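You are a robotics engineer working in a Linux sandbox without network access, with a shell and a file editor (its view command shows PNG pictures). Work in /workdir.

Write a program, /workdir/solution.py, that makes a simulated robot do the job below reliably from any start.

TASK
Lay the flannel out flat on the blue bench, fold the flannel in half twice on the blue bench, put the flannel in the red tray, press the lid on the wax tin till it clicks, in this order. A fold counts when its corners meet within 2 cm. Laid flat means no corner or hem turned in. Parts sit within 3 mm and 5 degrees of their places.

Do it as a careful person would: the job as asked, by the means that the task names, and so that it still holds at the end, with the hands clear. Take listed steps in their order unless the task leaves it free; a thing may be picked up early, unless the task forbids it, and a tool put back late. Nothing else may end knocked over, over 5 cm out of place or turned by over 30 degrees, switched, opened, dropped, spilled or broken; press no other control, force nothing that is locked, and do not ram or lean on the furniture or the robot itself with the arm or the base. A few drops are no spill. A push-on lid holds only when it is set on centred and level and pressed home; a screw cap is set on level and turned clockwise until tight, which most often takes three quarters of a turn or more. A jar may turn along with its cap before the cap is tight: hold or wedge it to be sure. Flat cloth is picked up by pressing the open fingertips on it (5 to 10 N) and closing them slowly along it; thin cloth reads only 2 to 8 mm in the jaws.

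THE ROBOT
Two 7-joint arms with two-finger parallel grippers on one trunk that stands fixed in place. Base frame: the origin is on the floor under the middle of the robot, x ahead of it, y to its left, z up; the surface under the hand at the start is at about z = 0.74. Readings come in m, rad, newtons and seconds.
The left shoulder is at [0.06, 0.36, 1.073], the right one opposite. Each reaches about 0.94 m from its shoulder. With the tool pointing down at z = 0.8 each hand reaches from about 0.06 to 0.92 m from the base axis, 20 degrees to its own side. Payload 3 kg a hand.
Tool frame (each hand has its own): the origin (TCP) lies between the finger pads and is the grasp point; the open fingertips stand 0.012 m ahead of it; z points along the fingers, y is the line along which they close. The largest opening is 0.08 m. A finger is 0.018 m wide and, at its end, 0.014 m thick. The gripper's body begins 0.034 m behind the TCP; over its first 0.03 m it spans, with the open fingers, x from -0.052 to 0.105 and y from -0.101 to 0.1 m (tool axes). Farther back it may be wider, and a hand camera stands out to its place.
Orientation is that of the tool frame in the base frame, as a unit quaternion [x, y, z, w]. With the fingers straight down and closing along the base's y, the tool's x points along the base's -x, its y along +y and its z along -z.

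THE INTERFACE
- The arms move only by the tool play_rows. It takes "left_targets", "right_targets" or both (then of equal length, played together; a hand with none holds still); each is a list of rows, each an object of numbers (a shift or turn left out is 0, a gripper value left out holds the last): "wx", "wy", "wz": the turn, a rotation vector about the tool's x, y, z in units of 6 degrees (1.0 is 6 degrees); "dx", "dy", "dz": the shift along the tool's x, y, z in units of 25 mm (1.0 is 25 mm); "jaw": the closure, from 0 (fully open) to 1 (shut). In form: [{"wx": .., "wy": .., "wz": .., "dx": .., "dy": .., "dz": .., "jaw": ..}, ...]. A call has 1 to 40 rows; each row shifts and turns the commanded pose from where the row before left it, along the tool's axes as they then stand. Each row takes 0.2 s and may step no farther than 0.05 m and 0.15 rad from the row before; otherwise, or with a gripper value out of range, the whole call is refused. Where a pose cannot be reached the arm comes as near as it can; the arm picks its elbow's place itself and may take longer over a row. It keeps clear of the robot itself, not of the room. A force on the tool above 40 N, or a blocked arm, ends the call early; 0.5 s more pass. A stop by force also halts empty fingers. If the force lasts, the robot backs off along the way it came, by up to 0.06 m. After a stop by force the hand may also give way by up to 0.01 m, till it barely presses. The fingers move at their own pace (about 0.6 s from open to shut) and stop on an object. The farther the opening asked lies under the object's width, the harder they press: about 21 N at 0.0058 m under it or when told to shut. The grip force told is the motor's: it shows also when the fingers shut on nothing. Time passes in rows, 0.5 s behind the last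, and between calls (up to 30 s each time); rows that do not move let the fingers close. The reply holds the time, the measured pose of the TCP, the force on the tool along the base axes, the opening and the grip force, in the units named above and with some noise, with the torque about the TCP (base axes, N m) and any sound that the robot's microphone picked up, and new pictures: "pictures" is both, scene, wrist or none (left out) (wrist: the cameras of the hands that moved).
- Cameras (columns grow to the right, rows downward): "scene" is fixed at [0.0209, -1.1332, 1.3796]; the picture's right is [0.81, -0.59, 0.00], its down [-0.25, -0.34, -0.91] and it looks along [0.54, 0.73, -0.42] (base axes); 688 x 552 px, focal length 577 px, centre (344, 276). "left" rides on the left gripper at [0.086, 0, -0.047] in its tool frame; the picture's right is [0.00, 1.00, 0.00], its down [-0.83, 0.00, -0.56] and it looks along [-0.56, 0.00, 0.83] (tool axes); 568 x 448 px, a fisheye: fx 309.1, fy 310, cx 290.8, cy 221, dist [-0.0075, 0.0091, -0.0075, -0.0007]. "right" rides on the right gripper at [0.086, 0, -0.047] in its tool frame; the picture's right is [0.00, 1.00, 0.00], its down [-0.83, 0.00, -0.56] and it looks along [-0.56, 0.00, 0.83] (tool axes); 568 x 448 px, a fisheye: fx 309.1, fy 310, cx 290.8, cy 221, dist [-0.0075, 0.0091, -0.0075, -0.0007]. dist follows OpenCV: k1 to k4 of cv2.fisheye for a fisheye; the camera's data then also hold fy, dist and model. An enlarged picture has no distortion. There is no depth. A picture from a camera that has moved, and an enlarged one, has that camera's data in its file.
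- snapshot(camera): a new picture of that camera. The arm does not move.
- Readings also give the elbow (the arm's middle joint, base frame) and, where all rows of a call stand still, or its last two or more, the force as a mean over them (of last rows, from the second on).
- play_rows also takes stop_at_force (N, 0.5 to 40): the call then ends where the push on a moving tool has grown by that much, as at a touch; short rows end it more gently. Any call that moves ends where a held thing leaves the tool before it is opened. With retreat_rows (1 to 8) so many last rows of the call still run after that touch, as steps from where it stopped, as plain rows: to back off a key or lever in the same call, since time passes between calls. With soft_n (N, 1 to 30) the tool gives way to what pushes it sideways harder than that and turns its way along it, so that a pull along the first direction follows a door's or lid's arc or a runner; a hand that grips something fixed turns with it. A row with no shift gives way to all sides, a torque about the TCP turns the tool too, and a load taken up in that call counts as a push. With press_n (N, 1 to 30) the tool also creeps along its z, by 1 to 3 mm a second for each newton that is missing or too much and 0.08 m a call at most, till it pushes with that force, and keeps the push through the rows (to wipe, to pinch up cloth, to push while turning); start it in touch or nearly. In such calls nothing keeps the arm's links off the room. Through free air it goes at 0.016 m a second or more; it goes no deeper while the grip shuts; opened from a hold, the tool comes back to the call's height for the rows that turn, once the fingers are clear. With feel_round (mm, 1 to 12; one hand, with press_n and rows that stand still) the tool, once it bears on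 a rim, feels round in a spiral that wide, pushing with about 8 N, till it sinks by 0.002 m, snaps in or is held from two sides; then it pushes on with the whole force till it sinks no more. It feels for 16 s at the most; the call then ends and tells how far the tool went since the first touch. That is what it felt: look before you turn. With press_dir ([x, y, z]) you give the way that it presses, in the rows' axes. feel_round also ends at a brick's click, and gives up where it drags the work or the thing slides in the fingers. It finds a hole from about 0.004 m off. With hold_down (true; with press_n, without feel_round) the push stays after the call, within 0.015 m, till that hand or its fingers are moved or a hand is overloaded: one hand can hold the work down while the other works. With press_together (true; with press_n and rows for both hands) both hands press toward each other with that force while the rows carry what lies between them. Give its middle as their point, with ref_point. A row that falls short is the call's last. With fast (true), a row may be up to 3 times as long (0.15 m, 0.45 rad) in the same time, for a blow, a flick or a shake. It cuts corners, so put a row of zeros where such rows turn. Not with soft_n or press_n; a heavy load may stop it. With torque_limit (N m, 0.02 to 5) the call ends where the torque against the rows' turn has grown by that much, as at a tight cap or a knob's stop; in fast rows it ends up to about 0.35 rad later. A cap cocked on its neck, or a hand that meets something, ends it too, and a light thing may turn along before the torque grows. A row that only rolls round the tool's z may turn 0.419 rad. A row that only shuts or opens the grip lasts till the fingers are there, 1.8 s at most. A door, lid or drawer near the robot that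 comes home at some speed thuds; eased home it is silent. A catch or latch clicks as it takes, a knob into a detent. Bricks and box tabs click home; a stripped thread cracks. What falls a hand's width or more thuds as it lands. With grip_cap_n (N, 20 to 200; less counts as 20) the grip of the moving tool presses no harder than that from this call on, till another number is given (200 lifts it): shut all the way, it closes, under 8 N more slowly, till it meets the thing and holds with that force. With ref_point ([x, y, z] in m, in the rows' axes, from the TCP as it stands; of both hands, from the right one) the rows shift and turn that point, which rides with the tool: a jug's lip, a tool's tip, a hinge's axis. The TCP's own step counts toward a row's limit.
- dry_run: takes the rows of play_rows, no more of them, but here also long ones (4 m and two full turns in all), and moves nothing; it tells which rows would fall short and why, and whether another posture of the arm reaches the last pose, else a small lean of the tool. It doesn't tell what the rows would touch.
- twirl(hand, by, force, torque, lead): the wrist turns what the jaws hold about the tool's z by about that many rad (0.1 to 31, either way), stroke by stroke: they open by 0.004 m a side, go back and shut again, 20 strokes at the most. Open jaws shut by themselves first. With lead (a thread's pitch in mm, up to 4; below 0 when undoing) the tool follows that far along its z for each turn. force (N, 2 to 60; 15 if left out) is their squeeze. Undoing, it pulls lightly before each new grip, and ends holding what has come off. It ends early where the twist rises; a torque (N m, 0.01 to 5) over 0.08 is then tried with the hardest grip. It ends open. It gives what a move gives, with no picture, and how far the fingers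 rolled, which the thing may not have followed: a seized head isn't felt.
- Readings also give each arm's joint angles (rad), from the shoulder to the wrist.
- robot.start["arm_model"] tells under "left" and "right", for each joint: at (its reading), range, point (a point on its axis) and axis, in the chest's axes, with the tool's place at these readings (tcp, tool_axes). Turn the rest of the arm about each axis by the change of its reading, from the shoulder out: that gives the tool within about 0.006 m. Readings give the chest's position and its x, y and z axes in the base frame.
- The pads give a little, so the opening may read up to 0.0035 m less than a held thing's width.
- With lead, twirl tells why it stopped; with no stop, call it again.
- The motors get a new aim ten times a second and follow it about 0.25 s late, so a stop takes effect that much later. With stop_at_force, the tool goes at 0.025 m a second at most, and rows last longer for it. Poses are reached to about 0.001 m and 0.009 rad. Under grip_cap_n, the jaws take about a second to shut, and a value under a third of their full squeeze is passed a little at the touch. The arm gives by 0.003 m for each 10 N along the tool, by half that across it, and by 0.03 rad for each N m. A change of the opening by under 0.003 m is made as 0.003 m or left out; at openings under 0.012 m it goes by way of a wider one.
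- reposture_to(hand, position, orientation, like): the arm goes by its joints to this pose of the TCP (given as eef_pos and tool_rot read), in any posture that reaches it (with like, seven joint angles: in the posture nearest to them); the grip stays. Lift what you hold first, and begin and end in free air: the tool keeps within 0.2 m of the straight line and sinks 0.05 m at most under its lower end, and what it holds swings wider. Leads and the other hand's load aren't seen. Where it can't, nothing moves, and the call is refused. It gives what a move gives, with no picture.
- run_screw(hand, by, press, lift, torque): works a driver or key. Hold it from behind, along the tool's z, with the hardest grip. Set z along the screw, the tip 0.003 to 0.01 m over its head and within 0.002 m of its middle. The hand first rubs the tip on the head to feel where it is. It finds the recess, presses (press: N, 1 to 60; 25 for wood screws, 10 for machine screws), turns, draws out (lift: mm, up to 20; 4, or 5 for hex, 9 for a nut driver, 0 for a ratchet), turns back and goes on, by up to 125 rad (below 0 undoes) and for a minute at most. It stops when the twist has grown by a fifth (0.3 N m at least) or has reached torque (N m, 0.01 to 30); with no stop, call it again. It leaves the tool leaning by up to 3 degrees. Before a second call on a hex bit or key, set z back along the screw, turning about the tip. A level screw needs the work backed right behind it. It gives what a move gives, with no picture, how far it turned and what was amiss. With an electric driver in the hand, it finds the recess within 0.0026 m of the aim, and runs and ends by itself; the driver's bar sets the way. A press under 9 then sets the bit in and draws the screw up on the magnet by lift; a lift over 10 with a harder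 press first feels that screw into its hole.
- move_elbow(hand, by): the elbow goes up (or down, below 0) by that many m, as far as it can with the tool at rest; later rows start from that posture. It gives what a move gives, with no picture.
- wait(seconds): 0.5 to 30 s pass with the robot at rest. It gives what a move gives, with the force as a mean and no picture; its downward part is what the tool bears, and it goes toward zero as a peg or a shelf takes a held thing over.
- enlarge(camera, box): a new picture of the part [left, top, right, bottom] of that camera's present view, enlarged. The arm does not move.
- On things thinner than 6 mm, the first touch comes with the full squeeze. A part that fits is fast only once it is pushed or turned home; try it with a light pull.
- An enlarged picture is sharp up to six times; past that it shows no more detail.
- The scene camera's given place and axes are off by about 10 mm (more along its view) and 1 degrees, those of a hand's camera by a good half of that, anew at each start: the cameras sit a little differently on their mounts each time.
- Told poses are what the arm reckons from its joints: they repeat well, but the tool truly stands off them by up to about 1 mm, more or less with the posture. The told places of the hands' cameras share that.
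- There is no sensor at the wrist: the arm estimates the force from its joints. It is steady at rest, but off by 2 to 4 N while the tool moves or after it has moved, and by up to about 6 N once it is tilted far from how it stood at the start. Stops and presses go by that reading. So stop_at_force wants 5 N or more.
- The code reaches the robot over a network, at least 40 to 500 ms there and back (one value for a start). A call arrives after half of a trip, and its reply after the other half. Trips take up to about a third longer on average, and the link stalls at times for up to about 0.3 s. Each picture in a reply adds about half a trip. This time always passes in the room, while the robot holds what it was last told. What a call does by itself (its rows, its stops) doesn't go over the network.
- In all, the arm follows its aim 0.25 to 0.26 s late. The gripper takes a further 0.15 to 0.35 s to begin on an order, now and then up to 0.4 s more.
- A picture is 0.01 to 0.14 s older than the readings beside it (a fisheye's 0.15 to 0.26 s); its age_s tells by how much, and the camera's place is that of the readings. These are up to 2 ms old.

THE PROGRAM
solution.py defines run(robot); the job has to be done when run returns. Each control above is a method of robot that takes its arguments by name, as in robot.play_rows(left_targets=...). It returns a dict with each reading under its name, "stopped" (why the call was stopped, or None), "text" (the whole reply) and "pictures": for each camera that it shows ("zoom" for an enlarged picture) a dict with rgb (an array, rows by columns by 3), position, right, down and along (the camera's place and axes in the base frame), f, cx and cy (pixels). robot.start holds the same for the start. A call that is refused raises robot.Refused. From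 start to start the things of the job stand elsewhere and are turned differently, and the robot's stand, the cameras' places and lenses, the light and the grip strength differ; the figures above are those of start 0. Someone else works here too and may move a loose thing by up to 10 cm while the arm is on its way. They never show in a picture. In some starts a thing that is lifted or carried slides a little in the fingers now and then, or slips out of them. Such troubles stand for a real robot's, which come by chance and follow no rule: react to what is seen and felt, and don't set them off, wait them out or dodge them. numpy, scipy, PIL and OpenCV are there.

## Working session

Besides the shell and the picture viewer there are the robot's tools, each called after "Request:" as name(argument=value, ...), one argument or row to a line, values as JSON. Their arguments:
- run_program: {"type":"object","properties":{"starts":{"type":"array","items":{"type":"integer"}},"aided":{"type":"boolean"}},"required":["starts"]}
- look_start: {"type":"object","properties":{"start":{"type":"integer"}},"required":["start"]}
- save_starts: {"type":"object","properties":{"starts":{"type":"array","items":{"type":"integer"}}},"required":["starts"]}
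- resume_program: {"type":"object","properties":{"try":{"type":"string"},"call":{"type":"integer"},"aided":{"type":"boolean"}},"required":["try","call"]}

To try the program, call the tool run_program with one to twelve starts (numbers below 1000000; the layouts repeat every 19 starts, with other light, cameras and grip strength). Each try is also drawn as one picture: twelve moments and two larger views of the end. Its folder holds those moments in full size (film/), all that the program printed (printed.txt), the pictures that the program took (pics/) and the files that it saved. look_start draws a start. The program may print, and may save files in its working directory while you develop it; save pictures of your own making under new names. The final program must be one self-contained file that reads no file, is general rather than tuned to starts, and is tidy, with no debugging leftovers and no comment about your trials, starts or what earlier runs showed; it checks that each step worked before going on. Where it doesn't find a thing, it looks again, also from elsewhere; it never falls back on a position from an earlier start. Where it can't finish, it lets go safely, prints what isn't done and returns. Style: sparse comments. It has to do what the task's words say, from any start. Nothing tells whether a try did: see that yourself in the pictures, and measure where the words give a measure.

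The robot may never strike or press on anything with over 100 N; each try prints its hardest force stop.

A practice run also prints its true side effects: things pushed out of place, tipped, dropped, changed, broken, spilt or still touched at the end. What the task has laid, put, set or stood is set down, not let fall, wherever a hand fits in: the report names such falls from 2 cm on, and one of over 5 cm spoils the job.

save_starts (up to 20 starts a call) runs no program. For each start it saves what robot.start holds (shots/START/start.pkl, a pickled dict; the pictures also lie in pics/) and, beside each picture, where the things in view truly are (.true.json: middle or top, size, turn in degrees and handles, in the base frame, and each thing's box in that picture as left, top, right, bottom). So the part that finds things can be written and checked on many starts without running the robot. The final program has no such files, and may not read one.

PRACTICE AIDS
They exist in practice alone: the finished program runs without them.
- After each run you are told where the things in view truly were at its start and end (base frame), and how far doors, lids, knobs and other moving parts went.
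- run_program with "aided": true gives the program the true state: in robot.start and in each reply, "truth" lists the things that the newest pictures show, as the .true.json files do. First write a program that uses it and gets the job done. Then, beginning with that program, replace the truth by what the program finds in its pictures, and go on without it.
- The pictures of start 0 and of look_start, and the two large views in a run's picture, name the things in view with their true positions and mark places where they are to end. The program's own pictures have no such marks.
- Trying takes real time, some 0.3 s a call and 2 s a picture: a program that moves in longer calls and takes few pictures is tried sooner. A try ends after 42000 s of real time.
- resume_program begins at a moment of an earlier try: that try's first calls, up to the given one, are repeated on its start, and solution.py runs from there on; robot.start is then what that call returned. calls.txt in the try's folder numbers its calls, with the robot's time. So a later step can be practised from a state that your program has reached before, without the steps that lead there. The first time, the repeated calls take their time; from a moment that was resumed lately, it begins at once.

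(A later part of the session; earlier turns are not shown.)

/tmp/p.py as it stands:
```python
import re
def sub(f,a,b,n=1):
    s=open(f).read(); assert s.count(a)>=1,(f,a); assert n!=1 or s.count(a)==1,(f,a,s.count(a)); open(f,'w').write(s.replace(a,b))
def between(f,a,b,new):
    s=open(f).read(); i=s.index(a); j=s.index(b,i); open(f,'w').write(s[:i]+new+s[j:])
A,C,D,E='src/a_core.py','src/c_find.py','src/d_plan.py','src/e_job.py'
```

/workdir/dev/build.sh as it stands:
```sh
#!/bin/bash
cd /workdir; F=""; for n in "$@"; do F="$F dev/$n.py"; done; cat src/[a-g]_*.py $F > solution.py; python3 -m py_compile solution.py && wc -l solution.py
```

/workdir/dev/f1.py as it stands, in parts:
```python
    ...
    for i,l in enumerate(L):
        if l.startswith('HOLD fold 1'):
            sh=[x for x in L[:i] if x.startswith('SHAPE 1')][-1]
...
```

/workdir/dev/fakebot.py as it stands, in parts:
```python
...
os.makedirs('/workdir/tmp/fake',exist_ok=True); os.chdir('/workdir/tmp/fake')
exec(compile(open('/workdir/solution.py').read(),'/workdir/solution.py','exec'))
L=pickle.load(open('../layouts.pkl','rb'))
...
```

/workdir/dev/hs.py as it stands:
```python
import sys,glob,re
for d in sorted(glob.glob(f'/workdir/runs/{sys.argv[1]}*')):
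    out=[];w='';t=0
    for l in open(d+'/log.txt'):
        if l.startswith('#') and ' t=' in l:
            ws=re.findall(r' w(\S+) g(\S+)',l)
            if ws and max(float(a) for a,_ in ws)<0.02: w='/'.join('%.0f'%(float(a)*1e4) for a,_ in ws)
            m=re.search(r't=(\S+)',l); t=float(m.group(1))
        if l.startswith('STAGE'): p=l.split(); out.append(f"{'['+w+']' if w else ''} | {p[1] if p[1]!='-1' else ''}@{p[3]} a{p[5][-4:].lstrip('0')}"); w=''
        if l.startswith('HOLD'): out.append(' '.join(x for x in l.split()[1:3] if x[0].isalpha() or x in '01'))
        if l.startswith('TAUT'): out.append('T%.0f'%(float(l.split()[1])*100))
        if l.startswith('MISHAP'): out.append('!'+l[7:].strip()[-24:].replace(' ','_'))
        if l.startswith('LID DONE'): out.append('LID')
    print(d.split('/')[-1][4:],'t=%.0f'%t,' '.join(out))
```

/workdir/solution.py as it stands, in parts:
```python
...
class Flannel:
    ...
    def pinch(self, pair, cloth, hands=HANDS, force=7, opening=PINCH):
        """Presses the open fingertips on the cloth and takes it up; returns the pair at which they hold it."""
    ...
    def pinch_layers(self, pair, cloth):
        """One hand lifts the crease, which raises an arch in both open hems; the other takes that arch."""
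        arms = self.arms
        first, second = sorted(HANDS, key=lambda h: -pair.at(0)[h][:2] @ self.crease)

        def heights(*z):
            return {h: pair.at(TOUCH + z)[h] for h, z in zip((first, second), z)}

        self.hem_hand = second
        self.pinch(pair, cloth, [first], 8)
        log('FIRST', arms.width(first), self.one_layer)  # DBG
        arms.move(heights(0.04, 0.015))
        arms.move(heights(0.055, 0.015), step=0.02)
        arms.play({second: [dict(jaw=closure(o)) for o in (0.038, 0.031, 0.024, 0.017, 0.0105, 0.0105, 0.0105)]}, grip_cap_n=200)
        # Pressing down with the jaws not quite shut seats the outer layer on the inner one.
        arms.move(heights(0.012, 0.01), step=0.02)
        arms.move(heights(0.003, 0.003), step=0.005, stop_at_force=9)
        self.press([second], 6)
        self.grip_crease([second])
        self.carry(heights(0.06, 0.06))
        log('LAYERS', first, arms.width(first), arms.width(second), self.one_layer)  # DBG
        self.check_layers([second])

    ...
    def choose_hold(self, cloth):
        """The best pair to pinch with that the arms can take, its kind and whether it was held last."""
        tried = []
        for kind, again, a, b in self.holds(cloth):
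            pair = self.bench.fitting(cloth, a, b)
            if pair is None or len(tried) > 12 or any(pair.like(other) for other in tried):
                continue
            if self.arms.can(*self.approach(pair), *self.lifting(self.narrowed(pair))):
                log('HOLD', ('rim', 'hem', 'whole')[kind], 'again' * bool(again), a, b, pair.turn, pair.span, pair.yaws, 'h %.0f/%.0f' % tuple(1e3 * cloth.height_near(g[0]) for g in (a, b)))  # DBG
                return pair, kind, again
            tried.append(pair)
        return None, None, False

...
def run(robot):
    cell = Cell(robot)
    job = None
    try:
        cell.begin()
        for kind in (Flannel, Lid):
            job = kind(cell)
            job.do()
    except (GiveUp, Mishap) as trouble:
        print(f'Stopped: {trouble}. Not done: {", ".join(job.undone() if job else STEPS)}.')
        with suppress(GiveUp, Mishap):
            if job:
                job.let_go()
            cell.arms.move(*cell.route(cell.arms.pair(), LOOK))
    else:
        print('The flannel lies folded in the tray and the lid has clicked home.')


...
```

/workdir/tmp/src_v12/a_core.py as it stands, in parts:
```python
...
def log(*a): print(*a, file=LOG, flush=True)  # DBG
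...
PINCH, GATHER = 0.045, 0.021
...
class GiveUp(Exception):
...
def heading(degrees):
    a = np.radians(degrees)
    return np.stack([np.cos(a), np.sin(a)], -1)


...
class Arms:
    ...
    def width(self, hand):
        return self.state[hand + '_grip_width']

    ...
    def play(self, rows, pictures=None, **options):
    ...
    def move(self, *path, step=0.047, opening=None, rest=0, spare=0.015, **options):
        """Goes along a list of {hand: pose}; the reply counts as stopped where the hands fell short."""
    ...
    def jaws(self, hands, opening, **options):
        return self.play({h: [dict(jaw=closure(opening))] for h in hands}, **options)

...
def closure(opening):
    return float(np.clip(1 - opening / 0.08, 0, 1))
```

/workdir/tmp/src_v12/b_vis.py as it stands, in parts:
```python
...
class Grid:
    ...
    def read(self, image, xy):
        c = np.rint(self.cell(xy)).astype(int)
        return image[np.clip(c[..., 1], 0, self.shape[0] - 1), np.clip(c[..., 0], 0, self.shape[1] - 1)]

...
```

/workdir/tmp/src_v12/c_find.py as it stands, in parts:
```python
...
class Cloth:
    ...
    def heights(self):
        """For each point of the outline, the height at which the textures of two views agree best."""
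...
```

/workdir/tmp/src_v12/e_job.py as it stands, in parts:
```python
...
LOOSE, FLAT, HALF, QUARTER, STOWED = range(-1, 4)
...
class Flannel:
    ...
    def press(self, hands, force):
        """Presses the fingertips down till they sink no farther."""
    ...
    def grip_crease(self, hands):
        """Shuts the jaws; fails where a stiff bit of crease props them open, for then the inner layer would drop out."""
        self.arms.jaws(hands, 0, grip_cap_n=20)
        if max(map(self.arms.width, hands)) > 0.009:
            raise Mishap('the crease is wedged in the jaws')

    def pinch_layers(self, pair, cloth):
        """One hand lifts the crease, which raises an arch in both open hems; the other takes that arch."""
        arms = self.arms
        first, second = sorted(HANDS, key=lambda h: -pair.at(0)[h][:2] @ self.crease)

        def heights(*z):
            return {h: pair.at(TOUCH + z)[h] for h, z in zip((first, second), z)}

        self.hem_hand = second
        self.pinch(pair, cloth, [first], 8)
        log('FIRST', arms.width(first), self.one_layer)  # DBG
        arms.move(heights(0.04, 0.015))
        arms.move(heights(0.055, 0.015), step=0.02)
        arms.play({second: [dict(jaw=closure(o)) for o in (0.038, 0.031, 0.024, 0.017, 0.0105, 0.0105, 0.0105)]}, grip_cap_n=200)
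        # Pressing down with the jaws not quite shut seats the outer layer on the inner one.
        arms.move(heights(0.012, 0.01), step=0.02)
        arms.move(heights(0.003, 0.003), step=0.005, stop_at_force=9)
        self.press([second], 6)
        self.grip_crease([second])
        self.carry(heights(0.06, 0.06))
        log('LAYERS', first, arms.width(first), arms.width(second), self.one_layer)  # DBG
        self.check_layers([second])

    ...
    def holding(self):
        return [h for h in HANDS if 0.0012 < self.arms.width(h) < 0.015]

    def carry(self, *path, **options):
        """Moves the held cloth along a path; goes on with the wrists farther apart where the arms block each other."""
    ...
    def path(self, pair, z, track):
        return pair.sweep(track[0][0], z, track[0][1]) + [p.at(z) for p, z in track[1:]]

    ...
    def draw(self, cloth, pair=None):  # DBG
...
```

View /workdir/tmp/m.png

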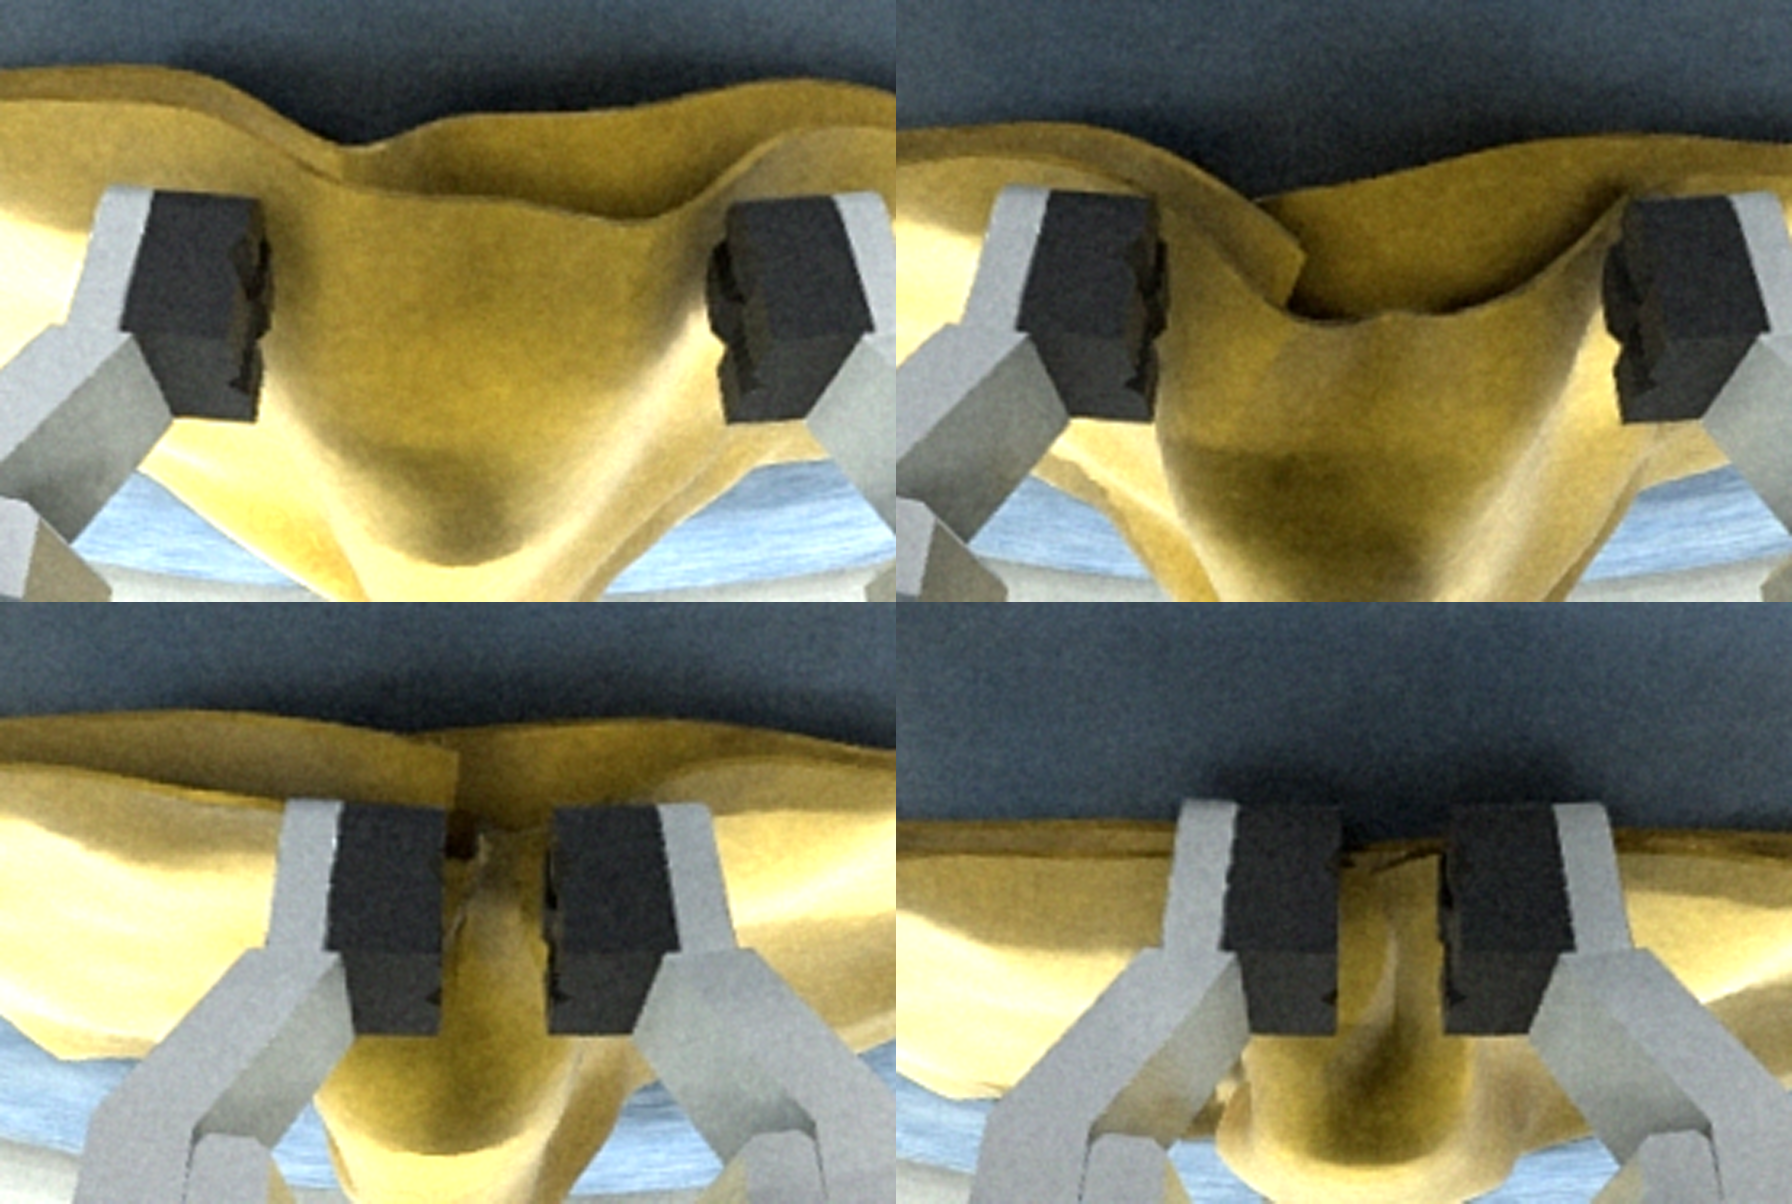

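```bash
cd /workdir; python3 - <<'EOF'
exec(open('/tmp/p.py').read())
between(E,"        arms.move(heights(0.04, 0.015))\n","        self.carry(heights(0.06, 0.06))\n",'''        # A shallow arch slips away under the fingertips, so each further try is made lower.
        for lift, level in ((0.055, 0.015), (0.07, 0.008), (0.08, 0.004)):
            arms.move(heights(0.04, 0.015), opening=None if arms.width(second) > 0.02 else {second: PINCH})
            arms.move(heights(lift, level), step=0.02)
            arms.play({second: [dict(jaw=closure(o)) for o in (0.038, 0.031, 0.024, 0.017, 0.0105, 0.0105, 0.0105)]}, grip_cap_n=200)
            # Pressing down with the jaws not quite shut seats the outer layer on the inner one.
            arms.move(heights(0.012, min(level, 0.01)), step=0.02)
            arms.move(heights(0.003, 0.003), step=0.005, stop_at_force=9)
            self.press([second], 6)
            self.grip_crease([second])
            log('ARCH', lift, level, arms.width(second))  # DBG
            if self.holding() != [first]:
                break
            arms.move(heights(0.04, 0.025))
            arms.jaws([second], PINCH)
''')
sub(E,"heights(0.04, 0.015), opening=None if arms.width(second) > 0.02 else {second: PINCH})","heights(0.04, 0.015))")
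EOF
cat > dev/z3.py <<'EOF'


_init = Flannel.__init__
def _new(self, cell):
    _init(self, cell)
    self.stage, self.crease, self.one_layer = HALF, heading(4), 0.0026
Flannel.__init__ = _new

_step = Flannel.step
def _limited(self, cloth, corners):
    self.n = getattr(self, 'n', 0) + 1
    if self.n > 1:
        self.draw(cloth)
        raise GiveUp('out of practice rounds')
    _step(self, cloth, corners)
Flannel.step = _limited
EOF
dev/build.sh z3
```

```text
1860 solution.py
```

Request:
resume_program(
  try="060_start129",
  call=372,
  aided=true,
)

```text
start 129: the program ran to its end; ended at 950 s after 40 calls; force stops 0; side effects: none; picture: runs/064_start129/film.png
truly, at the start (base frame, m): flannel middle [0.553, -0.104, 0.761], its own corners [[0.562, -0.103, 0.741], [0.639, -0.179, 0.741], [0.566, -0.218, 0.741], [0.482, -0.028, 0.741]], 29% lying open; blue bench top [0.648, -0.2, 0.74], turned -90.0 degrees; red tray top [0.5, 0.23, 0.744], turned -90.0 degrees; wax tin middle [0.621, -0.433, 0.753], turned 10.0 degrees; wax tin lid middle [0.437, -0.407, 0.746], turned 22.0 degrees; red tray middle [0.5, 0.23, 0.755], turned -90.0 degrees
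truly, at the end (base frame, m): flannel middle [0.454, -0.033, 0.745], its own corners [[0.391, -0.12, 0.744], [0.381, -0.117, 0.741], [0.378, -0.118, 0.747], [0.398, -0.119, 0.741]], 26% lying open; blue bench top [0.648, -0.2, 0.74], turned -90.0 degrees; red tray top [0.5, 0.23, 0.744], turned -90.0 degrees; wax tin middle [0.621, -0.433, 0.753], turned 10.0 degrees; wax tin lid middle [0.437, -0.407, 0.746], turned 22.0 degrees; red tray middle [0.5, 0.23, 0.755], turned -90.0 degrees
Stopped: out of practice rounds. Not done: laying the flannel flat, the first fold, the second fold, putting it in the tray, pressing the lid on.
```

```bash
cd /workdir; grep -E "^(ARCH|LAYERS|FIRST|MISHAP|SHAPE|RIDGE|STAGE)" runs/064*/log.txt | cut -c1-150; grep TRUE runs/064*/log.txt | tail -1
```

```text
SHAPE 2 off [ 0.1646 -0.0019  0.1629  0.0024] stray 0.0036 blunt 0.0047 skew 0.0020 area 0.503 [[0.363, 0.041], [0.386, -0.288], [0.548, -0.278], [0.5
SHAPE 1 off [-0.0004 -0.0019 -0.0021  0.0024] stray 0.0036 blunt 0.0047 skew 0.0020 area 0.503 [[0.363, 0.041], [0.386, -0.288], [0.548, -0.278], [0.5
RIDGE 4.5 [0.0047 0.0045 0.0016 0.0011]
STAGE 1 call 3 area 0.50
FIRST 0.0034 0.0026
ARCH 0.055 0.015 0.0
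ARCH 0.07 0.008 0.0043
LAYERS left 0.0034 0.0042 0.0026
SHAPE 2 off [ 0.0001 -0.0082 -0.0011  0.0053] stray 0.0047 blunt 0.0062 skew 0.0117 area 0.248 [[0.377, -0.121], [0.542, -0.107], [0.526, 0.049], [0.3
RIDGE 16.0 [0.0062 0.0053 0.0039 0.0049]
SHAPE 1 off [-0.1649 -0.0082 -0.1661  0.0053] stray 0.0047 blunt 0.0062 skew 0.0117 area 0.248 [[0.377, -0.121], [0.542, -0.107], [0.526, 0.049], [0.3
SHAPE 0 off [-0.1649 -0.1732 -0.1661 -0.1597] stray 0.0047 blunt 0.0062 skew 0.0117 area 0.248 [[0.377, -0.121], [0.542, -0.107], [0.526, 0.049], [0.3
STAGE -1 call 39 area 0.25
    TRUE [[0.391, -0.12, 0.744], [0.381, -0.117, 0.741], [0.378, -0.118, 0.747], [0.398, -0.119, 0.741]] 0.26 0.767
```

```bash
cd /workdir/runs/064_start129; ls pics | tail -5; python3 - <<'EOF'
import cv2,numpy as np,glob
f=sorted(glob.glob('pics/*_left.png'))[-1]; g=sorted(glob.glob('pics/*_right.png'))[-1]
B=[cv2.resize(cv2.imread(x)[60:330,130:450],None,fx=2.6,fy=2.6,interpolation=cv2.INTER_CUBIC) for x in (f,g)]
cv2.imwrite('/workdir/tmp/m.png',np.hstack(B))
EOF
```

```text
430_right.png
463_left.json
463_left.png
463_right.json
463_right.png
```

View /workdir/tmp/m.png

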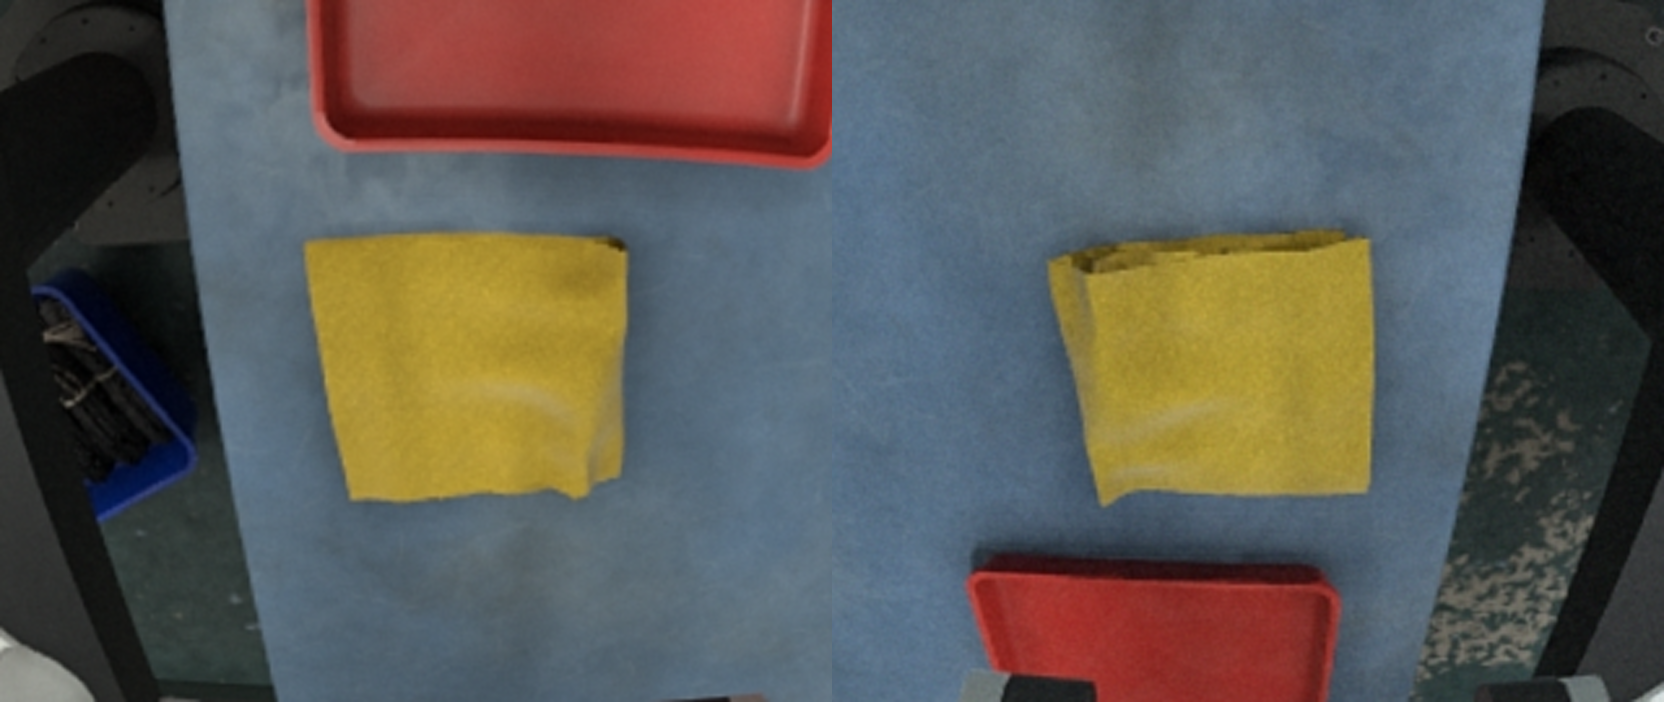

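```bash
cd /workdir; python3 - <<'EOF'
import glob,re,os,time
for d in sorted(glob.glob('runs/060*')+glob.glob('runs/064*')+glob.glob('runs/055*')):
    L=open(d+'/log.txt').read()
    r=[float(x) for x in re.findall(r'real=(\S+)',L)]
    t=[float(x) for x in re.findall(r' t=(\S+)',L)]
    n=len(re.findall(r'^#',L,re.M))
    print(d,n,'real sum %.0f min'%(sum(r)/60),'sim %.0f'%t[-1],'per call %.1f'%(sum(r)/n),'per sim s %.1f'%(sum(r)/(t[-1]-t[0])), time.strftime('%d %H:%M',time.gmtime(os.path.getmtime(d+'/log.txt'))), time.strftime('%d %H:%M',time.gmtime(os.path.getmtime(d+'/cal.pkl'))))
EOF
```

```text
runs/055_start101 223 real sum 49 min sim 457 per call 13.2 per sim s 6.5 29 00:01 28 23:11
runs/055_start103 123 real sum 29 min sim 268 per call 14.0 per sim s 6.5 28 23:40 28 23:11
runs/055_start104 191 real sum 49 min sim 432 per call 15.5 per sim s 6.9 29 00:01 28 23:11
runs/055_start107 432 real sum 120 min sim 958 per call 16.6 per sim s 7.5 29 01:13 28 23:11
runs/055_start108 410 real sum 123 min sim 966 per call 18.0 per sim s 7.6 29 01:17 28 23:10
runs/055_start109 543 real sum 131 min sim 1156 per call 14.5 per sim s 6.8 29 01:25 28 23:11
runs/055_start111 509 real sum 131 min sim 1029 per call 15.4 per sim s 7.6 29 01:25 28 23:11
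runs/055_start113 409 real sum 121 min sim 965 per call 17.7 per sim s 7.5 29 01:15 28 23:11
runs/055_start95 512 real sum 113 min sim 1081 per call 13.3 per sim s 6.3 29 01:07 28 23:11
runs/055_start97 188 real sum 44 min sim 397 per call 14.1 per sim s 6.7 28 23:56 28 23:11
runs/055_start98 324 real sum 90 min sim 768 per call 16.7 per sim s 7.1 29 00:43 28 23:10
runs/055_start99 438 real sum 122 min sim 1038 per call 16.7 per sim s 7.1 29 01:16 28 23:11
runs/060_start114 214 real sum 56 min sim 565 per call 15.8 per sim s 6.0 29 03:45 29 02:47
runs/060_start115 134 real sum 34 min sim 312 per call 15.3 per sim s 6.6 29 03:21 29 02:46
runs/060_start118 921 real sum 248 min sim 2232 per call 16.1 per sim s 6.7 29 07:02 29 02:47
runs/060_start119 198 real sum 47 min sim 417 per call 14.3 per sim s 6.8 29 03:35 29 02:47
runs/060_start121 488 real sum 122 min sim 1075 per call 15.0 per sim s 6.8 29 04:52 29 02:46
runs/060_start124 159 real sum 37 min sim 337 per call 14.1 per sim s 6.7 29 03:25 29 02:47
runs/060_start125 333 real sum 78 min sim 743 per call 14.0 per sim s 6.3 29 04:06 29 02:46
runs/060_start127 1024 real sum 248 min sim 2404 per call 14.6 per sim s 6.2 29 07:07 29 02:47
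runs/060_start128 379 real sum 92 min sim 907 per call 14.6 per sim s 6.1 29 04:21 29 02:47
runs/060_start129 1041 real sum 261 min sim 2394 per call 15.1 per sim s 6.6 29 07:16 29 02:47
runs/060_start131 257 real sum 65 min sim 596 per call 15.1 per sim s 6.5 29 03:53 29 02:47
runs/060_start132 1149 real sum 287 min sim 2522 per call 15.0 per sim s 6.8 29 07:42 29 02:47
runs/064_start129 40 real sum 15 min sim 950 per call 22.8 per sim s 11.6 29 10:06 29 09:51
```

```bash
cd /workdir; python3 dev/hs.py 060 | sed -e 's/ T[0-9]* / /g; s/\[[0-9]*\/[0-9]*\]//g; s/  */ /g; s/ |/|/g; s/a_pinch_has_missed/miss/g; s/and_has_lost_the_flannel/lost/g; s/n_the_way_of_the_fingers/inway/g' | fold -w 240
```

```text
start114 t=565| @5 a.29 rim !miss| @16 a.27 rim| @33 a.74 hem| 0@54 a.99 fold 0 !miss| @65 a.94 whole| 0@85 a1.02 fold 0 !miss| @96 a.93 whole| @116 a.99 whole| 0@136 a1.02 fold 0| 1@151 a.51 fold 1| 2@175 a.25 stow| 3@193 a.26 LID
start115 t=312| @5 a.33 rim| @20 a.61 hem| @39 a.91 whole| 0@59 a1.01 fold 0| 1@73 a.51 fold 1| 2@96 a.25 stow| 3@115 a.26 LID
start118 t=2232| @5 a.27 rim| @20 a.49 rim !miss| @44 a.44 rim| @60 a.50 rim| @77 a.46 rim| @93 a.50 rim| @109 a.35 rim| @125 a.26 shake left| @137 a.33 rim| @152 a.49 rim| @168 a.48 hem| @192 a.47 hem| @212 a.42 hem| @239 a.51 shake left| 
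@252 a.26 rim| @268 a.27 rim| @284 a.32 rim| @300 a.59 hem| @326 a.85 hem| @346 a.97 wipe right| 0@358 a.99 fold 0| @373 a.51 whole| @394 a1.00 wipe left| @405 a.97 hem| @425 a1.00 whole| @446 a1.01 wipe left| 0@461 a1.01 fold 0| 1@476 a.51
 fold 1| 2@504 a.25 stow| @524 a.27 rim| @541 a.51 rim| @557 a.50 rim| @582 a.42 rim| @599 a.39 hem| @625 a.41 hem| @644 a.73 hem| @664 a.80 whole| @688 a1.01 wipe right| @699 a1.02 hem| @719 a.98 hem over| @735 a.88 hem| @757 a.98 whole| @
777 a1.00 hem| 0@798 a1.00 fold 0 !miss| @809 a.95 whole| @832 a.98 wipe left| 0@843 a1.00 fold 0| 1@857 a.51 fold 1| 2@883 a.25 stow| 3@901 a.26 LID
start119 t=417| @5 a.28 rim| @27 a.29 rim !lost| @45 a.19 rim| @60 a.35 rim| @78 a.66 hem| @97 a.98 whole| 0@118 a1.02 fold 0| 1@134 a.51 fold 1| 2@158 a.26 stow| 3@177 a.26 LID
start121 t=1075| @5 a.24 rim| @27 a.27 rim| @43 a.69 rim| @59 a.80 whole| @80 a1.00 whole| @99 a1.00 wipe right| @109 a1.00 hem| @129 a.99 wipe right| @142 a1.00 whole| @163 a1.01 wipe right| 0@179 a1.01 fold 0| @207 a.50 whole| @231 a.47 r
im| @247 a.74 hem| @266 a.84 hem| @292 a.94 wipe right| @303 a.95 hem over| @327 a.79 hem| @349 a1.02 hem| @369 a1.02 whole over| @384 a.87 hem| 0@404 a1.00 fold 0| 1@424 a.50 fold 1| 2@450 a.25 stow| 3@468 a.26 LID
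start124 t=337| @5 a.29 rim| @20 a.64 hem| @39 a.81 whole| @61 a.94 whole| 0@79 a.99 fold 0| 1@95 a.51 fold 1| 2@120 a.25 stow| 3@138 a.26 LID
start125 t=743| @5 a.28 rim| @19 a.52 rim| @34 a.49 hem| @56 a.67 rim| @72 a.76 whole| 0@93 a1.00 fold 0| 1@109 a.50 fold 1 !lost| @132 a.46 whole| @151 a1.01 whole again| 0@173 a1.02 fold 0| 1@188 a.50 fold 1 !miss| @201 a.47 whole| 0@221 
a1.02 fold 0 !miss| @233 a.93 hem| 0@255 a1.03 fold 0| 1@270 a.52 fold 1| 2@294 a.26 stow| 3@313 a.26 LID
start127 t=2404| @5 a.30 rim| @19 a.29 rim| @37 a.66 rim| @55 a.69 hem| @74 a1.01 hem| @94 a1.00 wipe right !inway| @106 a1.01 hem| @125 a1.00 hem over| @140 a.91 rim| @156 a.91 hem| @175 a.98 wipe left| @184 a.98 hem| @204 a.98 wipe left| 
@214 a.98 hem !miss| @225 a.95 rim| @241 a.91 hem| @261 a.83 hem| @282 a.97 whole| 0@301 a1.02 fold 0| @315 a.51 hem| @335 a1.02 hem !miss| @344 a.95 hem| @364 a.96 hem| 0@382 a1.02 fold 0| 1@396 a.51 hem| 0@427 a1.02 fold 0| @442 a.51 hem|
 @461 a.57 rim| @477 a.47 hem| @497 a.42 rim| @512 a.48 rim| @528 a.72 hem| @547 a1.00 whole| 0@566 a1.02 fold 0| 1@580 a.51 fold 1 !inway| @597 a.51 shake right !inway| @623 a.52 hem| @646 a.57 rim| @662 a.53 whole !miss| @672 a.54 rim !lo
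st| @689 a.28 rim| @704 a.62 hem| @723 a.92 hem !miss| @733 a.87 hem| @753 a.93 hem| @771 a1.00 whole over| @786 a.91 rim| @810 a.78 whole !miss| @821 a.76 whole| @843 a.91 hem !miss| @853 a.88 hem| 0@872 a1.00 fold 0 !miss| @883 a.93 hem| 
@904 a1.01 wipe left| 0@913 a1.01 fold 0| 1@928 a.51 whole| @959 a1.01 wipe left| 0@968 a1.01 fold 0| 1@982 a.51 whole| @1014 a1.02 wipe left
start128 t=907| @5 a.22 shake right| @17 a.34 rim| @34 a.53 hem| @53 a.81 hem| @77 a.83 hem| @98 a.87 hem| @119 a.85 hem| @139 a.91 hem| @158 a.89 hem| @178 a.93 hem| 0@200 a1.00 fold 0| @216 a.51 hem| @236 a.51 whole| @257 a.95 whole| @276
 a.99 whole| 0@296 a1.02 fold 0| 1@311 a.52 fold 1 !the_flannel_has_moved| 1@315 a.51 fold 1| 2@339 a.25 stow| 3@358 a.26 LID
start129 t=2394| @5 a.27 rim| @21 a.51 rim| @36 a.45 rim| @51 a.42 rim| @67 a.32 rim| @82 a.31 rim| @98 a.36 rim| @114 a.40 shake left| @127 a.34 hem| @147 a.34 rim| @164 a.42 rim| @180 a.66 rim !_is_now_the_measured_one| @200 a.23 rim| @22
2 a.39 rim| @238 a.59 hem| 0@257 a.97 fold 0| @272 a.50 whole| 0@290 a1.00 fold 0| @306 a.51 whole| @327 a.98 whole| @346 a.98 wipe left| 0@356 a.99 fold 0| 1@372 a.50 fold 1 !lost| @392 a.43 whole| 0@411 a1.00 fold 0| 1@426 a.51 fold 1 !lo
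st| @446 a.42 whole| @465 a.50 rim| @481 a.71 hem| @500 a1.01 hem| @519 a1.00 wipe right| @528 a1.01 whole over| @543 a.87 hem| @561 a1.00 whole| @580 a.96 wipe left| @589 a.96 hem| 0@608 a.99 fold 0| @623 a.50 whole| 0@642 a1.01 fold 0| 1@
657 a.51 fold 1 !lost| @677 a.42 hem| @697 a.54 rim| @719 a.50 rim| @735 a.84 whole| @754 a.97 hem| @774 a1.01 whole over| @788 a.88 hem| @807 a1.00 wipe left| 0@817 a1.00 fold 0| 1@833 a.50 fold 1 !lost| @855 a.44 whole| @874 a.99 whole| @
893 a.95 hem| @913 a.98 whole| @933 a1.01 whole again over| @948 a.82 hem| @969 a.93 whole| @987 a.97 hem| @1007 a1.00 whole over| @1021 a.90 hem T19
start131 t=596| @5 a.31 rim| @21 a.53 hem| @50 a.88 hem| @69 a1.03 whole| 0@88 a1.02 fold 0| @103 a.50 whole| @121 a.63 hem| @141 a.99 whole| @160 a.97 whole| 0@180 a1.02 fold 0| 1@195 a.51 fold 1| 2@219 a.25 stow| 3@237 a.26 LID
start132 t=2522| @5 a.30 rim| @21 a.38 rim| @37 a.70 whole| @56 a.98 whole| 0@76 a1.02 fold 0| @91 a.50 hem| 0@110 a.99 fold 0| @125 a.50 hem| @150 a.50 rim| @165 a.48 rim| @181 a.35 rim| @197 a.27 shake right| @211 a.35 hem| @232 a.53 hem|
 @251 a.97 hem| @272 a.87 whole| @299 a.80 hem| @325 a.90 hem| @346 a.94 hem| @364 a.98 hem| @385 a.96 wipe left| @396 a.96 hem| @417 a1.00 hem over| @433 a.88 hem| @453 a.90 whole| @472 a.96 hem| @493 a1.01 wipe left| @502 a.94 hem| @522 a
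1.01 wipe right| 0@532 a1.01 fold 0| 1@546 a.50 fold 1| 2@570 a.26 stow| @588 a.27 rim| @605 a.32 rim| @620 a.32 rim| @641 a.64 hem| @668 a.96 hem| @686 a.99 hem| @706 a1.00 wipe right| @721 a1.00 hem| @741 a1.01 wipe left| 0@755 a1.00 fold
 0| 1@770 a.51 fold 1 !an_arm_fell_short| @802 a.18 rim| @818 a.35 rim !an_arm_fell_short| @843 a.41 hem| @862 a.78 hem| 0@881 a.99 fold 0 !miss| @891 a.94 hem| @921 a1.00 whole| @941 a1.00 wipe right| @952 a1.01 whole again| @974 a.86 whol
e| @994 a.80 whole| @1024 a.98 whole again| @1054 a.95 hem| @1074 a.98 wipe right| @1084 a.99 whole| 0@1103 a1.00 fold 0 !miss| @1119 a.94 whole again T26
```

```bash
cd /workdir; python3 - <<'EOF'
import glob,re,os,collections
V=collections.OrderedDict()
for d in sorted(glob.glob('runs/0*')):
    try: s=open(d+'/solution.py').read(); L=open(d+'/log.txt').read().splitlines()
    except: continue
    m=re.findall(r'def (?:pinch_layers|_layers)\(.*?\n(.*?)\n\n    def ',s,re.S)
    if not m: continue
    key=' ; '.join(re.findall(r'heights\(([^)]*)\)',m[0]))
    res=[]
    for i,l in enumerate(L):
        if l.startswith('HOLD fold 1'):
            out=''
            for x in L[i+1:i+90]:
                if x.startswith('LAYERS'): out+='%.0f/%.0f '%tuple(float(v)*1e4 for v in x.split()[2:4])
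                if x.startswith('MISHAP'): out+='!'+x[7:].split()[-3][:6]+x.split()[-1][:4]; break
                if x.startswith('STAGE'): out+='S'+x.split()[1]; break
            res.append(out)
    if res: V.setdefault(key,[]).append((d[5:].replace('_start','_'),res))
for k,v in V.items():
    print('==',k)
    print('   ',' | '.join(n+': '+', '.join(r) for n,r in v))
EOF
```

```text
== *z ; 0.04, 0.015 ; 0.055, 0.015 ; 0.012, 0.01 ; 0.003, 0.003 ; 0.06, 0.06
    035_38: 44/48 S2, 37/24 !hasbehi | 035_40: 32/22 !hasbehi | 035_42: !lostflan | 035_43: 43/45 S2 | 035_44: 22/38 S-1 | 035_45: 36/44 !armshor | 035_47: 32/50 S2, !lostflan | 035_52: 27/21 !hasbehi | 035_55: 43/47 !armshor | 044_38: 40/59 S2 | 045_58: !flannemove, 30/51 !hasbehi, !flannemove, 41/41 S2 | 045_59: 23/46 !hasbehi, 36/44 !theone | 045_60: 31/50 !hasbehi | 045_63: 32/50 !hasbehi | 045_66: 30/42 !hasbehi | 045_74: 32/49 !hasbehi | 046_76: 30/46 S2 | 046_78: 30/23 !hasbehi | 046_79: 32/49 S2 | 046_80: 36/134 S-1, 36/48 S2 | 046_82: 40/50 S2 | 046_88: 42/55 S2 | 046_90: 36/25 !hasbehi | 046_92: 33/50 S2 | 046_93: 32/23 !hasbehi, 40/23 !hasbehi | 046_94: !pinchmiss, 35/49 S2 | 049_93: 32/23  | 050_93: 32/23  | 055_101: 34/49 S2 | 055_103: 32/49 S2 | 055_104: 36/36 S2 | 055_107: 40/48 S2, 40/56 S2 | 055_109: 35/23 !hasbehi, 35/47 S-1, !injaws, 39/47 S2 | 055_111: 33/48 S2, 36/36 S2 | 055_95: 34/50 S-1, 32/25 !hasbehi, 36/47 S2 | 055_97: 34/50 S2 | 055_98: 36/47 S2 | 055_99: 32/25 !theone, 36/46 S2 | 060_114: 45/61 S2 | 060_115: 34/50 S2 | 060_118: 40/50 S2, 40/43 S2 | 060_119: 35/43 S2 | 060_121: 37/56 S2 | 060_124: 36/47 S2 | 060_125: !lostflan, !pinchmiss, 34/50 S2 | 060_127: !offing | 060_128: !flannemove, 34/48 S2 | 060_129: !lostflan, !lostflan, !lostflan, !lostflan | 060_131: 35/51 S2 | 060_132: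 40/55 S2, 40/46 !armshor | 063_129: 
== *z ; 0.04, 0.015 ; z, 0.015 ; 0.012, 0.01 ; 0.003, 0.003 ; 0.06, 0.06
    047_93: 32/20 
== *z ; 0.04, 0.015 ; 0.055, 0.015 ; 0.012, 0.01 ; 0.003, 0.003 ; 0.055, 0.015 ; 0.06, 0.06
    051_93: 
== *z ; 0.04, 0.015 ; 0.055, 0.015 ; 0.055, 0.015 ; 0.055, 0.01 ; 0.012, 0.01 ; 0.003, 0.003 ; 0.06, 0.06
    052_93: 
== *z ; 0.04, 0.015 ; 0.055, 0.015 ; 0.055, 0.015 ; 0.055, 0.01 ; 0.012, 0.01 ; 0.003, 0.003 ; 0.03, 0.012 ; 0.06, 0.06
    053_93: 32/40 
== *z ; 0.04, 0.015 ; lift, level ; 0.012, min(level, 0.01 ; 0.003, 0.003 ; 0.04, 0.025 ; 0.06, 0.06
    064_129: 34/42 S-1
```

```bash
cd /workdir; for r in 052_start93 053_start93; do echo == $r; python3 - <<EOF
import re
s=open('runs/$r/solution.py').read()
m=re.findall(r'def (?:pinch_layers|_layers)\(.*?\n(.*?)\n\n    def ',s,re.S)
print(m[0][m[0].index('self.pinch('):])
print(s[s.index("print('The flannel lies"):][:1500])
EOF
grep -E "^(LAYERS|FIRST|MISHAP|SHAPE 2|RIDGE|STAGE|[A-Z]+ )" runs/$r/log.txt | grep -vE "^(TRAY|CAL|EDGE|BENCH|SITE|STATE)" | cut -c1-140; done; ls runs | sed -n '/^04[7-9]/p;/^05[0-4]/p' | tr '\n' ' '
```

```text
== 052_start93
self.pinch(pair, cloth, [first], 8)
        log('FIRST', arms.width(first), self.one_layer)  # DBG
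        arms.move(heights(0.04, 0.015))
        arms.move(heights(0.055, 0.015), step=0.02)
        view, = self.cell.views(arms.stay([second], 1, pictures='wrist'))
        if arch_depth(view, arms.pose(second)) < 0.021:
            # Dragging puts a pleat into a lower hem that has stayed flat, and pressing beside it stands it up.
            pair = pair.but(middle=pair.middle + 0.025 * self.crease)
            arms.move(heights(0.055, 0.015), step=0.02)
            self.touch_down({second: pair.at(TOUCH)[second]}, 5)
            arms.jaws_beside([second], 0.024, np.zeros(2), 0.006)
            arms.move(heights(0.055, 0.01))
            arms.stay([second], 1, pictures='wrist')  # DBG
        openings = np.r_[np.arange(arms.width(second) - 0.007, 0.015, -0.007), [0.0105] * 3]
        arms.play({second: [dict(jaw=closure(o)) for o in openings]}, grip_cap_n=200)
        arms.stay([second], 1, pictures='wrist')  # DBG
        # Pressing down with the jaws not quite shut seats the outer layer on the inner one.
        arms.move(heights(0.012, 0.01), step=0.02)
        arms.move(heights(0.003, 0.003), step=0.005, stop_at_force=9)
        self.press([second], 6)
        if not self.grip_crease([second]):
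            raise Mishap('the hems are wedged in the jaws')
        self.carry(heights(0.06, 0.06))
        log('LAYERS', first, arms.width(first), arms.width(second), self.one_layer)  # DBG
        if arms.width(second) < 1.3 * self.one_layer:
            raise Mishap('the lower layer has stayed behind')
        return pair
print('The flannel lies folded in the tray and the lid has clicked home.')
CASES = {
    511.0: ({'left': [0.002096902525896011, 0.003214903339905844, -0.000764001648668621, -0.0027455203903695223, 0.003816023138534971, 0.004880886792830289], 'right': [-7.066510919769405e-05, -0.005739530485016853, -0.005798413244165768, 0.007738918754822976, -0.0007805904430140849, -0.0019757779676720395]}, 0.262, [0.452, 0.27999999999999997], [0.41600000000000004, -0.296], [0.514, -0.376]),
    222.9: ({'left': [0.00362349790392426, 0.004333135042024277, -0.004432688015197944, -0.00538248149354023, -0.0016760938762020263, 0.007527238929861832], 'right': [0.0008124834370772266, -0.0019848135866269807, 0.0006566134502221184, -0.0018035777718039712, 0.0025183368537074584, -0.005610371803021871]}, 0.358, [0.548, 0.22800000000000004], [0.46599999999999997, -0.47], [0.48, -0.27799999999999997]),
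}
def setup(robot):
    cell = Cell(robot)
    key = min(CASES, key=lambda t: abs(t - robot.start['t']))
    m, edge, tray, tin, lid = CASES[key]
    cell.mounts = {h: np.array(v) for h, v in m.items()}
    cell.bench = b = Bench(edge); b.tray, b.tin, b.lid = (np.array(tray), 0), np.array(tin), np.array(lid); b.map_room()
    pickle.dump((cell.mounts, BENCH, b.edge, b.tray, b.tin, b.lid), open('cal.pkl', 'wb'))
    arms = cell.arms
    arms.splay = round(np.degrees(np.arccos(-arms.rotation('left').apply([0, 0, 1])[2])) / 3) * 3
    return key, cell, Flannel(cell), arms


def run(robot):
    key, cell, f, 
HOLD fold 1 [ 0.4081 -0.0584] -86.54 to [0.466 0.   ] 0
FIRST 0.0032 0.0025
ARCH [ -1  -1  -1  -2  -6  -9 -10  -8  -7  -8  -8  -8  -4   0   1   0]
SHAPE 2 off [ 0.1285 -0.0004  0.0969 -0.0031] stray 0.0139 blunt 0.0126 skew 0.0030 area 0.417 [[0.357, 0.095], [0.369, -0.198], [0.532, -0.
SHAPE 1 off [-0.0365 -0.0004 -0.0681 -0.0031] stray 0.0139 blunt 0.0126 skew 0.0030 area 0.417 [[0.357, 0.095], [0.369, -0.198], [0.532, -0.
SHAPE 0 off [-0.0365 -0.1654 -0.0681 -0.1681] stray 0.0139 blunt 0.0126 skew 0.0030 area 0.417 [[0.357, 0.095], [0.369, -0.198], [0.532, -0.
== 053_start93
self.pinch(pair, cloth, [first], 8)
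        log('FIRST', arms.width(first), self.one_layer)  # DBG
        arms.move(heights(0.04, 0.015))
        arms.move(heights(0.055, 0.015), step=0.02)
        view, = self.cell.views(arms.stay([second], 1, pictures='wrist'))
        if arch_depth(view, arms.pose(second)) < 0.021:
            # Dragging puts a pleat into a lower hem that has stayed flat, and pressing beside it stands it up.
            pair = pair.but(middle=pair.middle + 0.025 * self.crease)
            arms.move(heights(0.055, 0.015), step=0.02)
            self.touch_down({second: pair.at(TOUCH)[second]}, 5)
            arms.jaws_beside([second], 0.024, np.zeros(2), 0.006)
            arms.move(heights(0.055, 0.01))
            arms.stay([second], 1, pictures='wrist')  # DBG
        openings = np.r_[np.arange(arms.width(second) - 0.007, 0.015, -0.007), [0.0105] * 3]
        arms.play({second: [dict(jaw=closure(o)) for o in openings]}, grip_cap_n=200)
        arms.stay([second], 1, pictures='wrist')  # DBG
        # Pressing down with the jaws not quite shut seats the outer layer on the inner one.
        arms.move(heights(0.012, 0.01), step=0.02)
        arms.move(heights(0.003, 0.003), step=0.005, stop_at_force=9)
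        self.press([second], 6)
        for aside in (0.008, -0.008, None):
            if self.grip_crease([second]):
                break
            if aside is None:
                raise Mishap('the hems are wedged in the jaws')
            log('ARCH wedged', arms.width(second))  # DBG
            arms.move(heights(0.03, 0.012))
            arms.jaws([second], PINCH)
            arms.stay([second], 1, pictures='wrist')  # DBG
            spot = pair.at(TOUCH)[second] + np.r_[aside * heading(pair.turn), 0, 0, 0]
            arms.move({second: spot + [0, 0, 0.012, 0, 0]})
            self.touch_down({second: spot}, 5)
            arms.stay([second], 1, pictures='wrist')  # DBG
            arms.jaws_beside([second], 0.0105, np.zeros(2), 0.006)
            arms.stay([second], 1, pictures='wrist')  # DBG
        self.carry(heights(0.06, 0.06))
        log('LAYERS', first, arms.width(first), arms.width(second), self.one_layer)  # DBG
        if arms.width(second) < 1.3 * self.one_layer:
            raise Mishap('the lower layer has stayed behind')
        return pair
print('The flannel lies folded in the tray and the lid has clicked home.')
CASES = {
    511.0: ({'left': [0.002096902525896011, 0.003214903339905844, -0.000764001648668621, -0.0027455203903695223, 0.003816023138534971, 0.004880886792830289], 'right': [-7.066510919769405e-05, -0.005739530485016853, -0.005798413244165768, 0.007738918754822976, -0.0007805904430140849, -0.0019757779676720395]}, 0.262, [0.452, 0.27999999999999997], [0.41600000000000004, -0.296], [0.514, -0.376]),
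    222.9: ({'left': [0.00362349790392426, 0.004333135042024277, -0.004432688015197944, -0.00538248149354023, -0.0016760938762020263, 0.007527238929861832], 'right': [0.0008124834370772266, -0.0019848135866269807, 0.0006566134502221184, -0.0018035777718039712, 0.0025183368537074584, -0.005610371803021871]}, 0.358, [0.548, 0.22800000000000004], [0.46599999999999997, -0.47], [0.48, -0.27799999999999997]),
}
def setup(robot):
    cell = Cell(robot)
    key = min(CASES, key=lambda t: abs(t - robot.start['t']))
    m, edge, tray, tin, lid = CASES[key]
    cell.mounts = {h: np.array(v) for h, v in m.items()}
    cell.bench = b = Bench(edge); b.tray, b.tin, b.lid = (np.array(tray), 0), np.array(tin), np.array(lid); b.map_room()
    pickle.dump((cell.mounts, BENCH, b.edge, b.tray, b.tin, b.lid), open('cal.pkl', 'wb'))
    arms = cell.arms
    arms.splay = round(np.degrees(np.arccos(-arms.rotation('left').apply([0, 0, 1])[2])) / 3) * 3
    return key, cell, Flannel(cell), arms


def run(robot):
    key, cell, f, 
HOLD fold 1 [ 0.4081 -0.0584] -86.54 to [0.466 0.   ] 0
FIRST 0.0032 0.0025
ARCH [ -2  -1  -1  -3  -7 -10 -11  -9  -7  -8  -9  -8  -4   0   1   0]
LAYERS left 0.0032 0.004 0.0025
SHAPE 2 off [ 0.0141 -0.0064 -0.0011  0.0133] stray 0.0127 blunt 0.0186 skew 0.0048 area 0.266 [[0.326, -0.103], [0.503, -0.077], [0.478, 0.
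SHAPE 1 off [-0.1509 -0.0064 -0.1661  0.0133] stray 0.0127 blunt 0.0186 skew 0.0048 area 0.266 [[0.326, -0.103], [0.503, -0.077], [0.478, 0.
SHAPE 0 off [-0.1509 -0.1714 -0.1661 -0.1517] stray 0.0127 blunt 0.0186 skew 0.0048 area 0.266 [[0.326, -0.103], [0.503, -0.077], [0.478, 0.
047_start93 048_start82 049_start93 050_start93 051_start93 052_start93 053_start93 054_start82 
```

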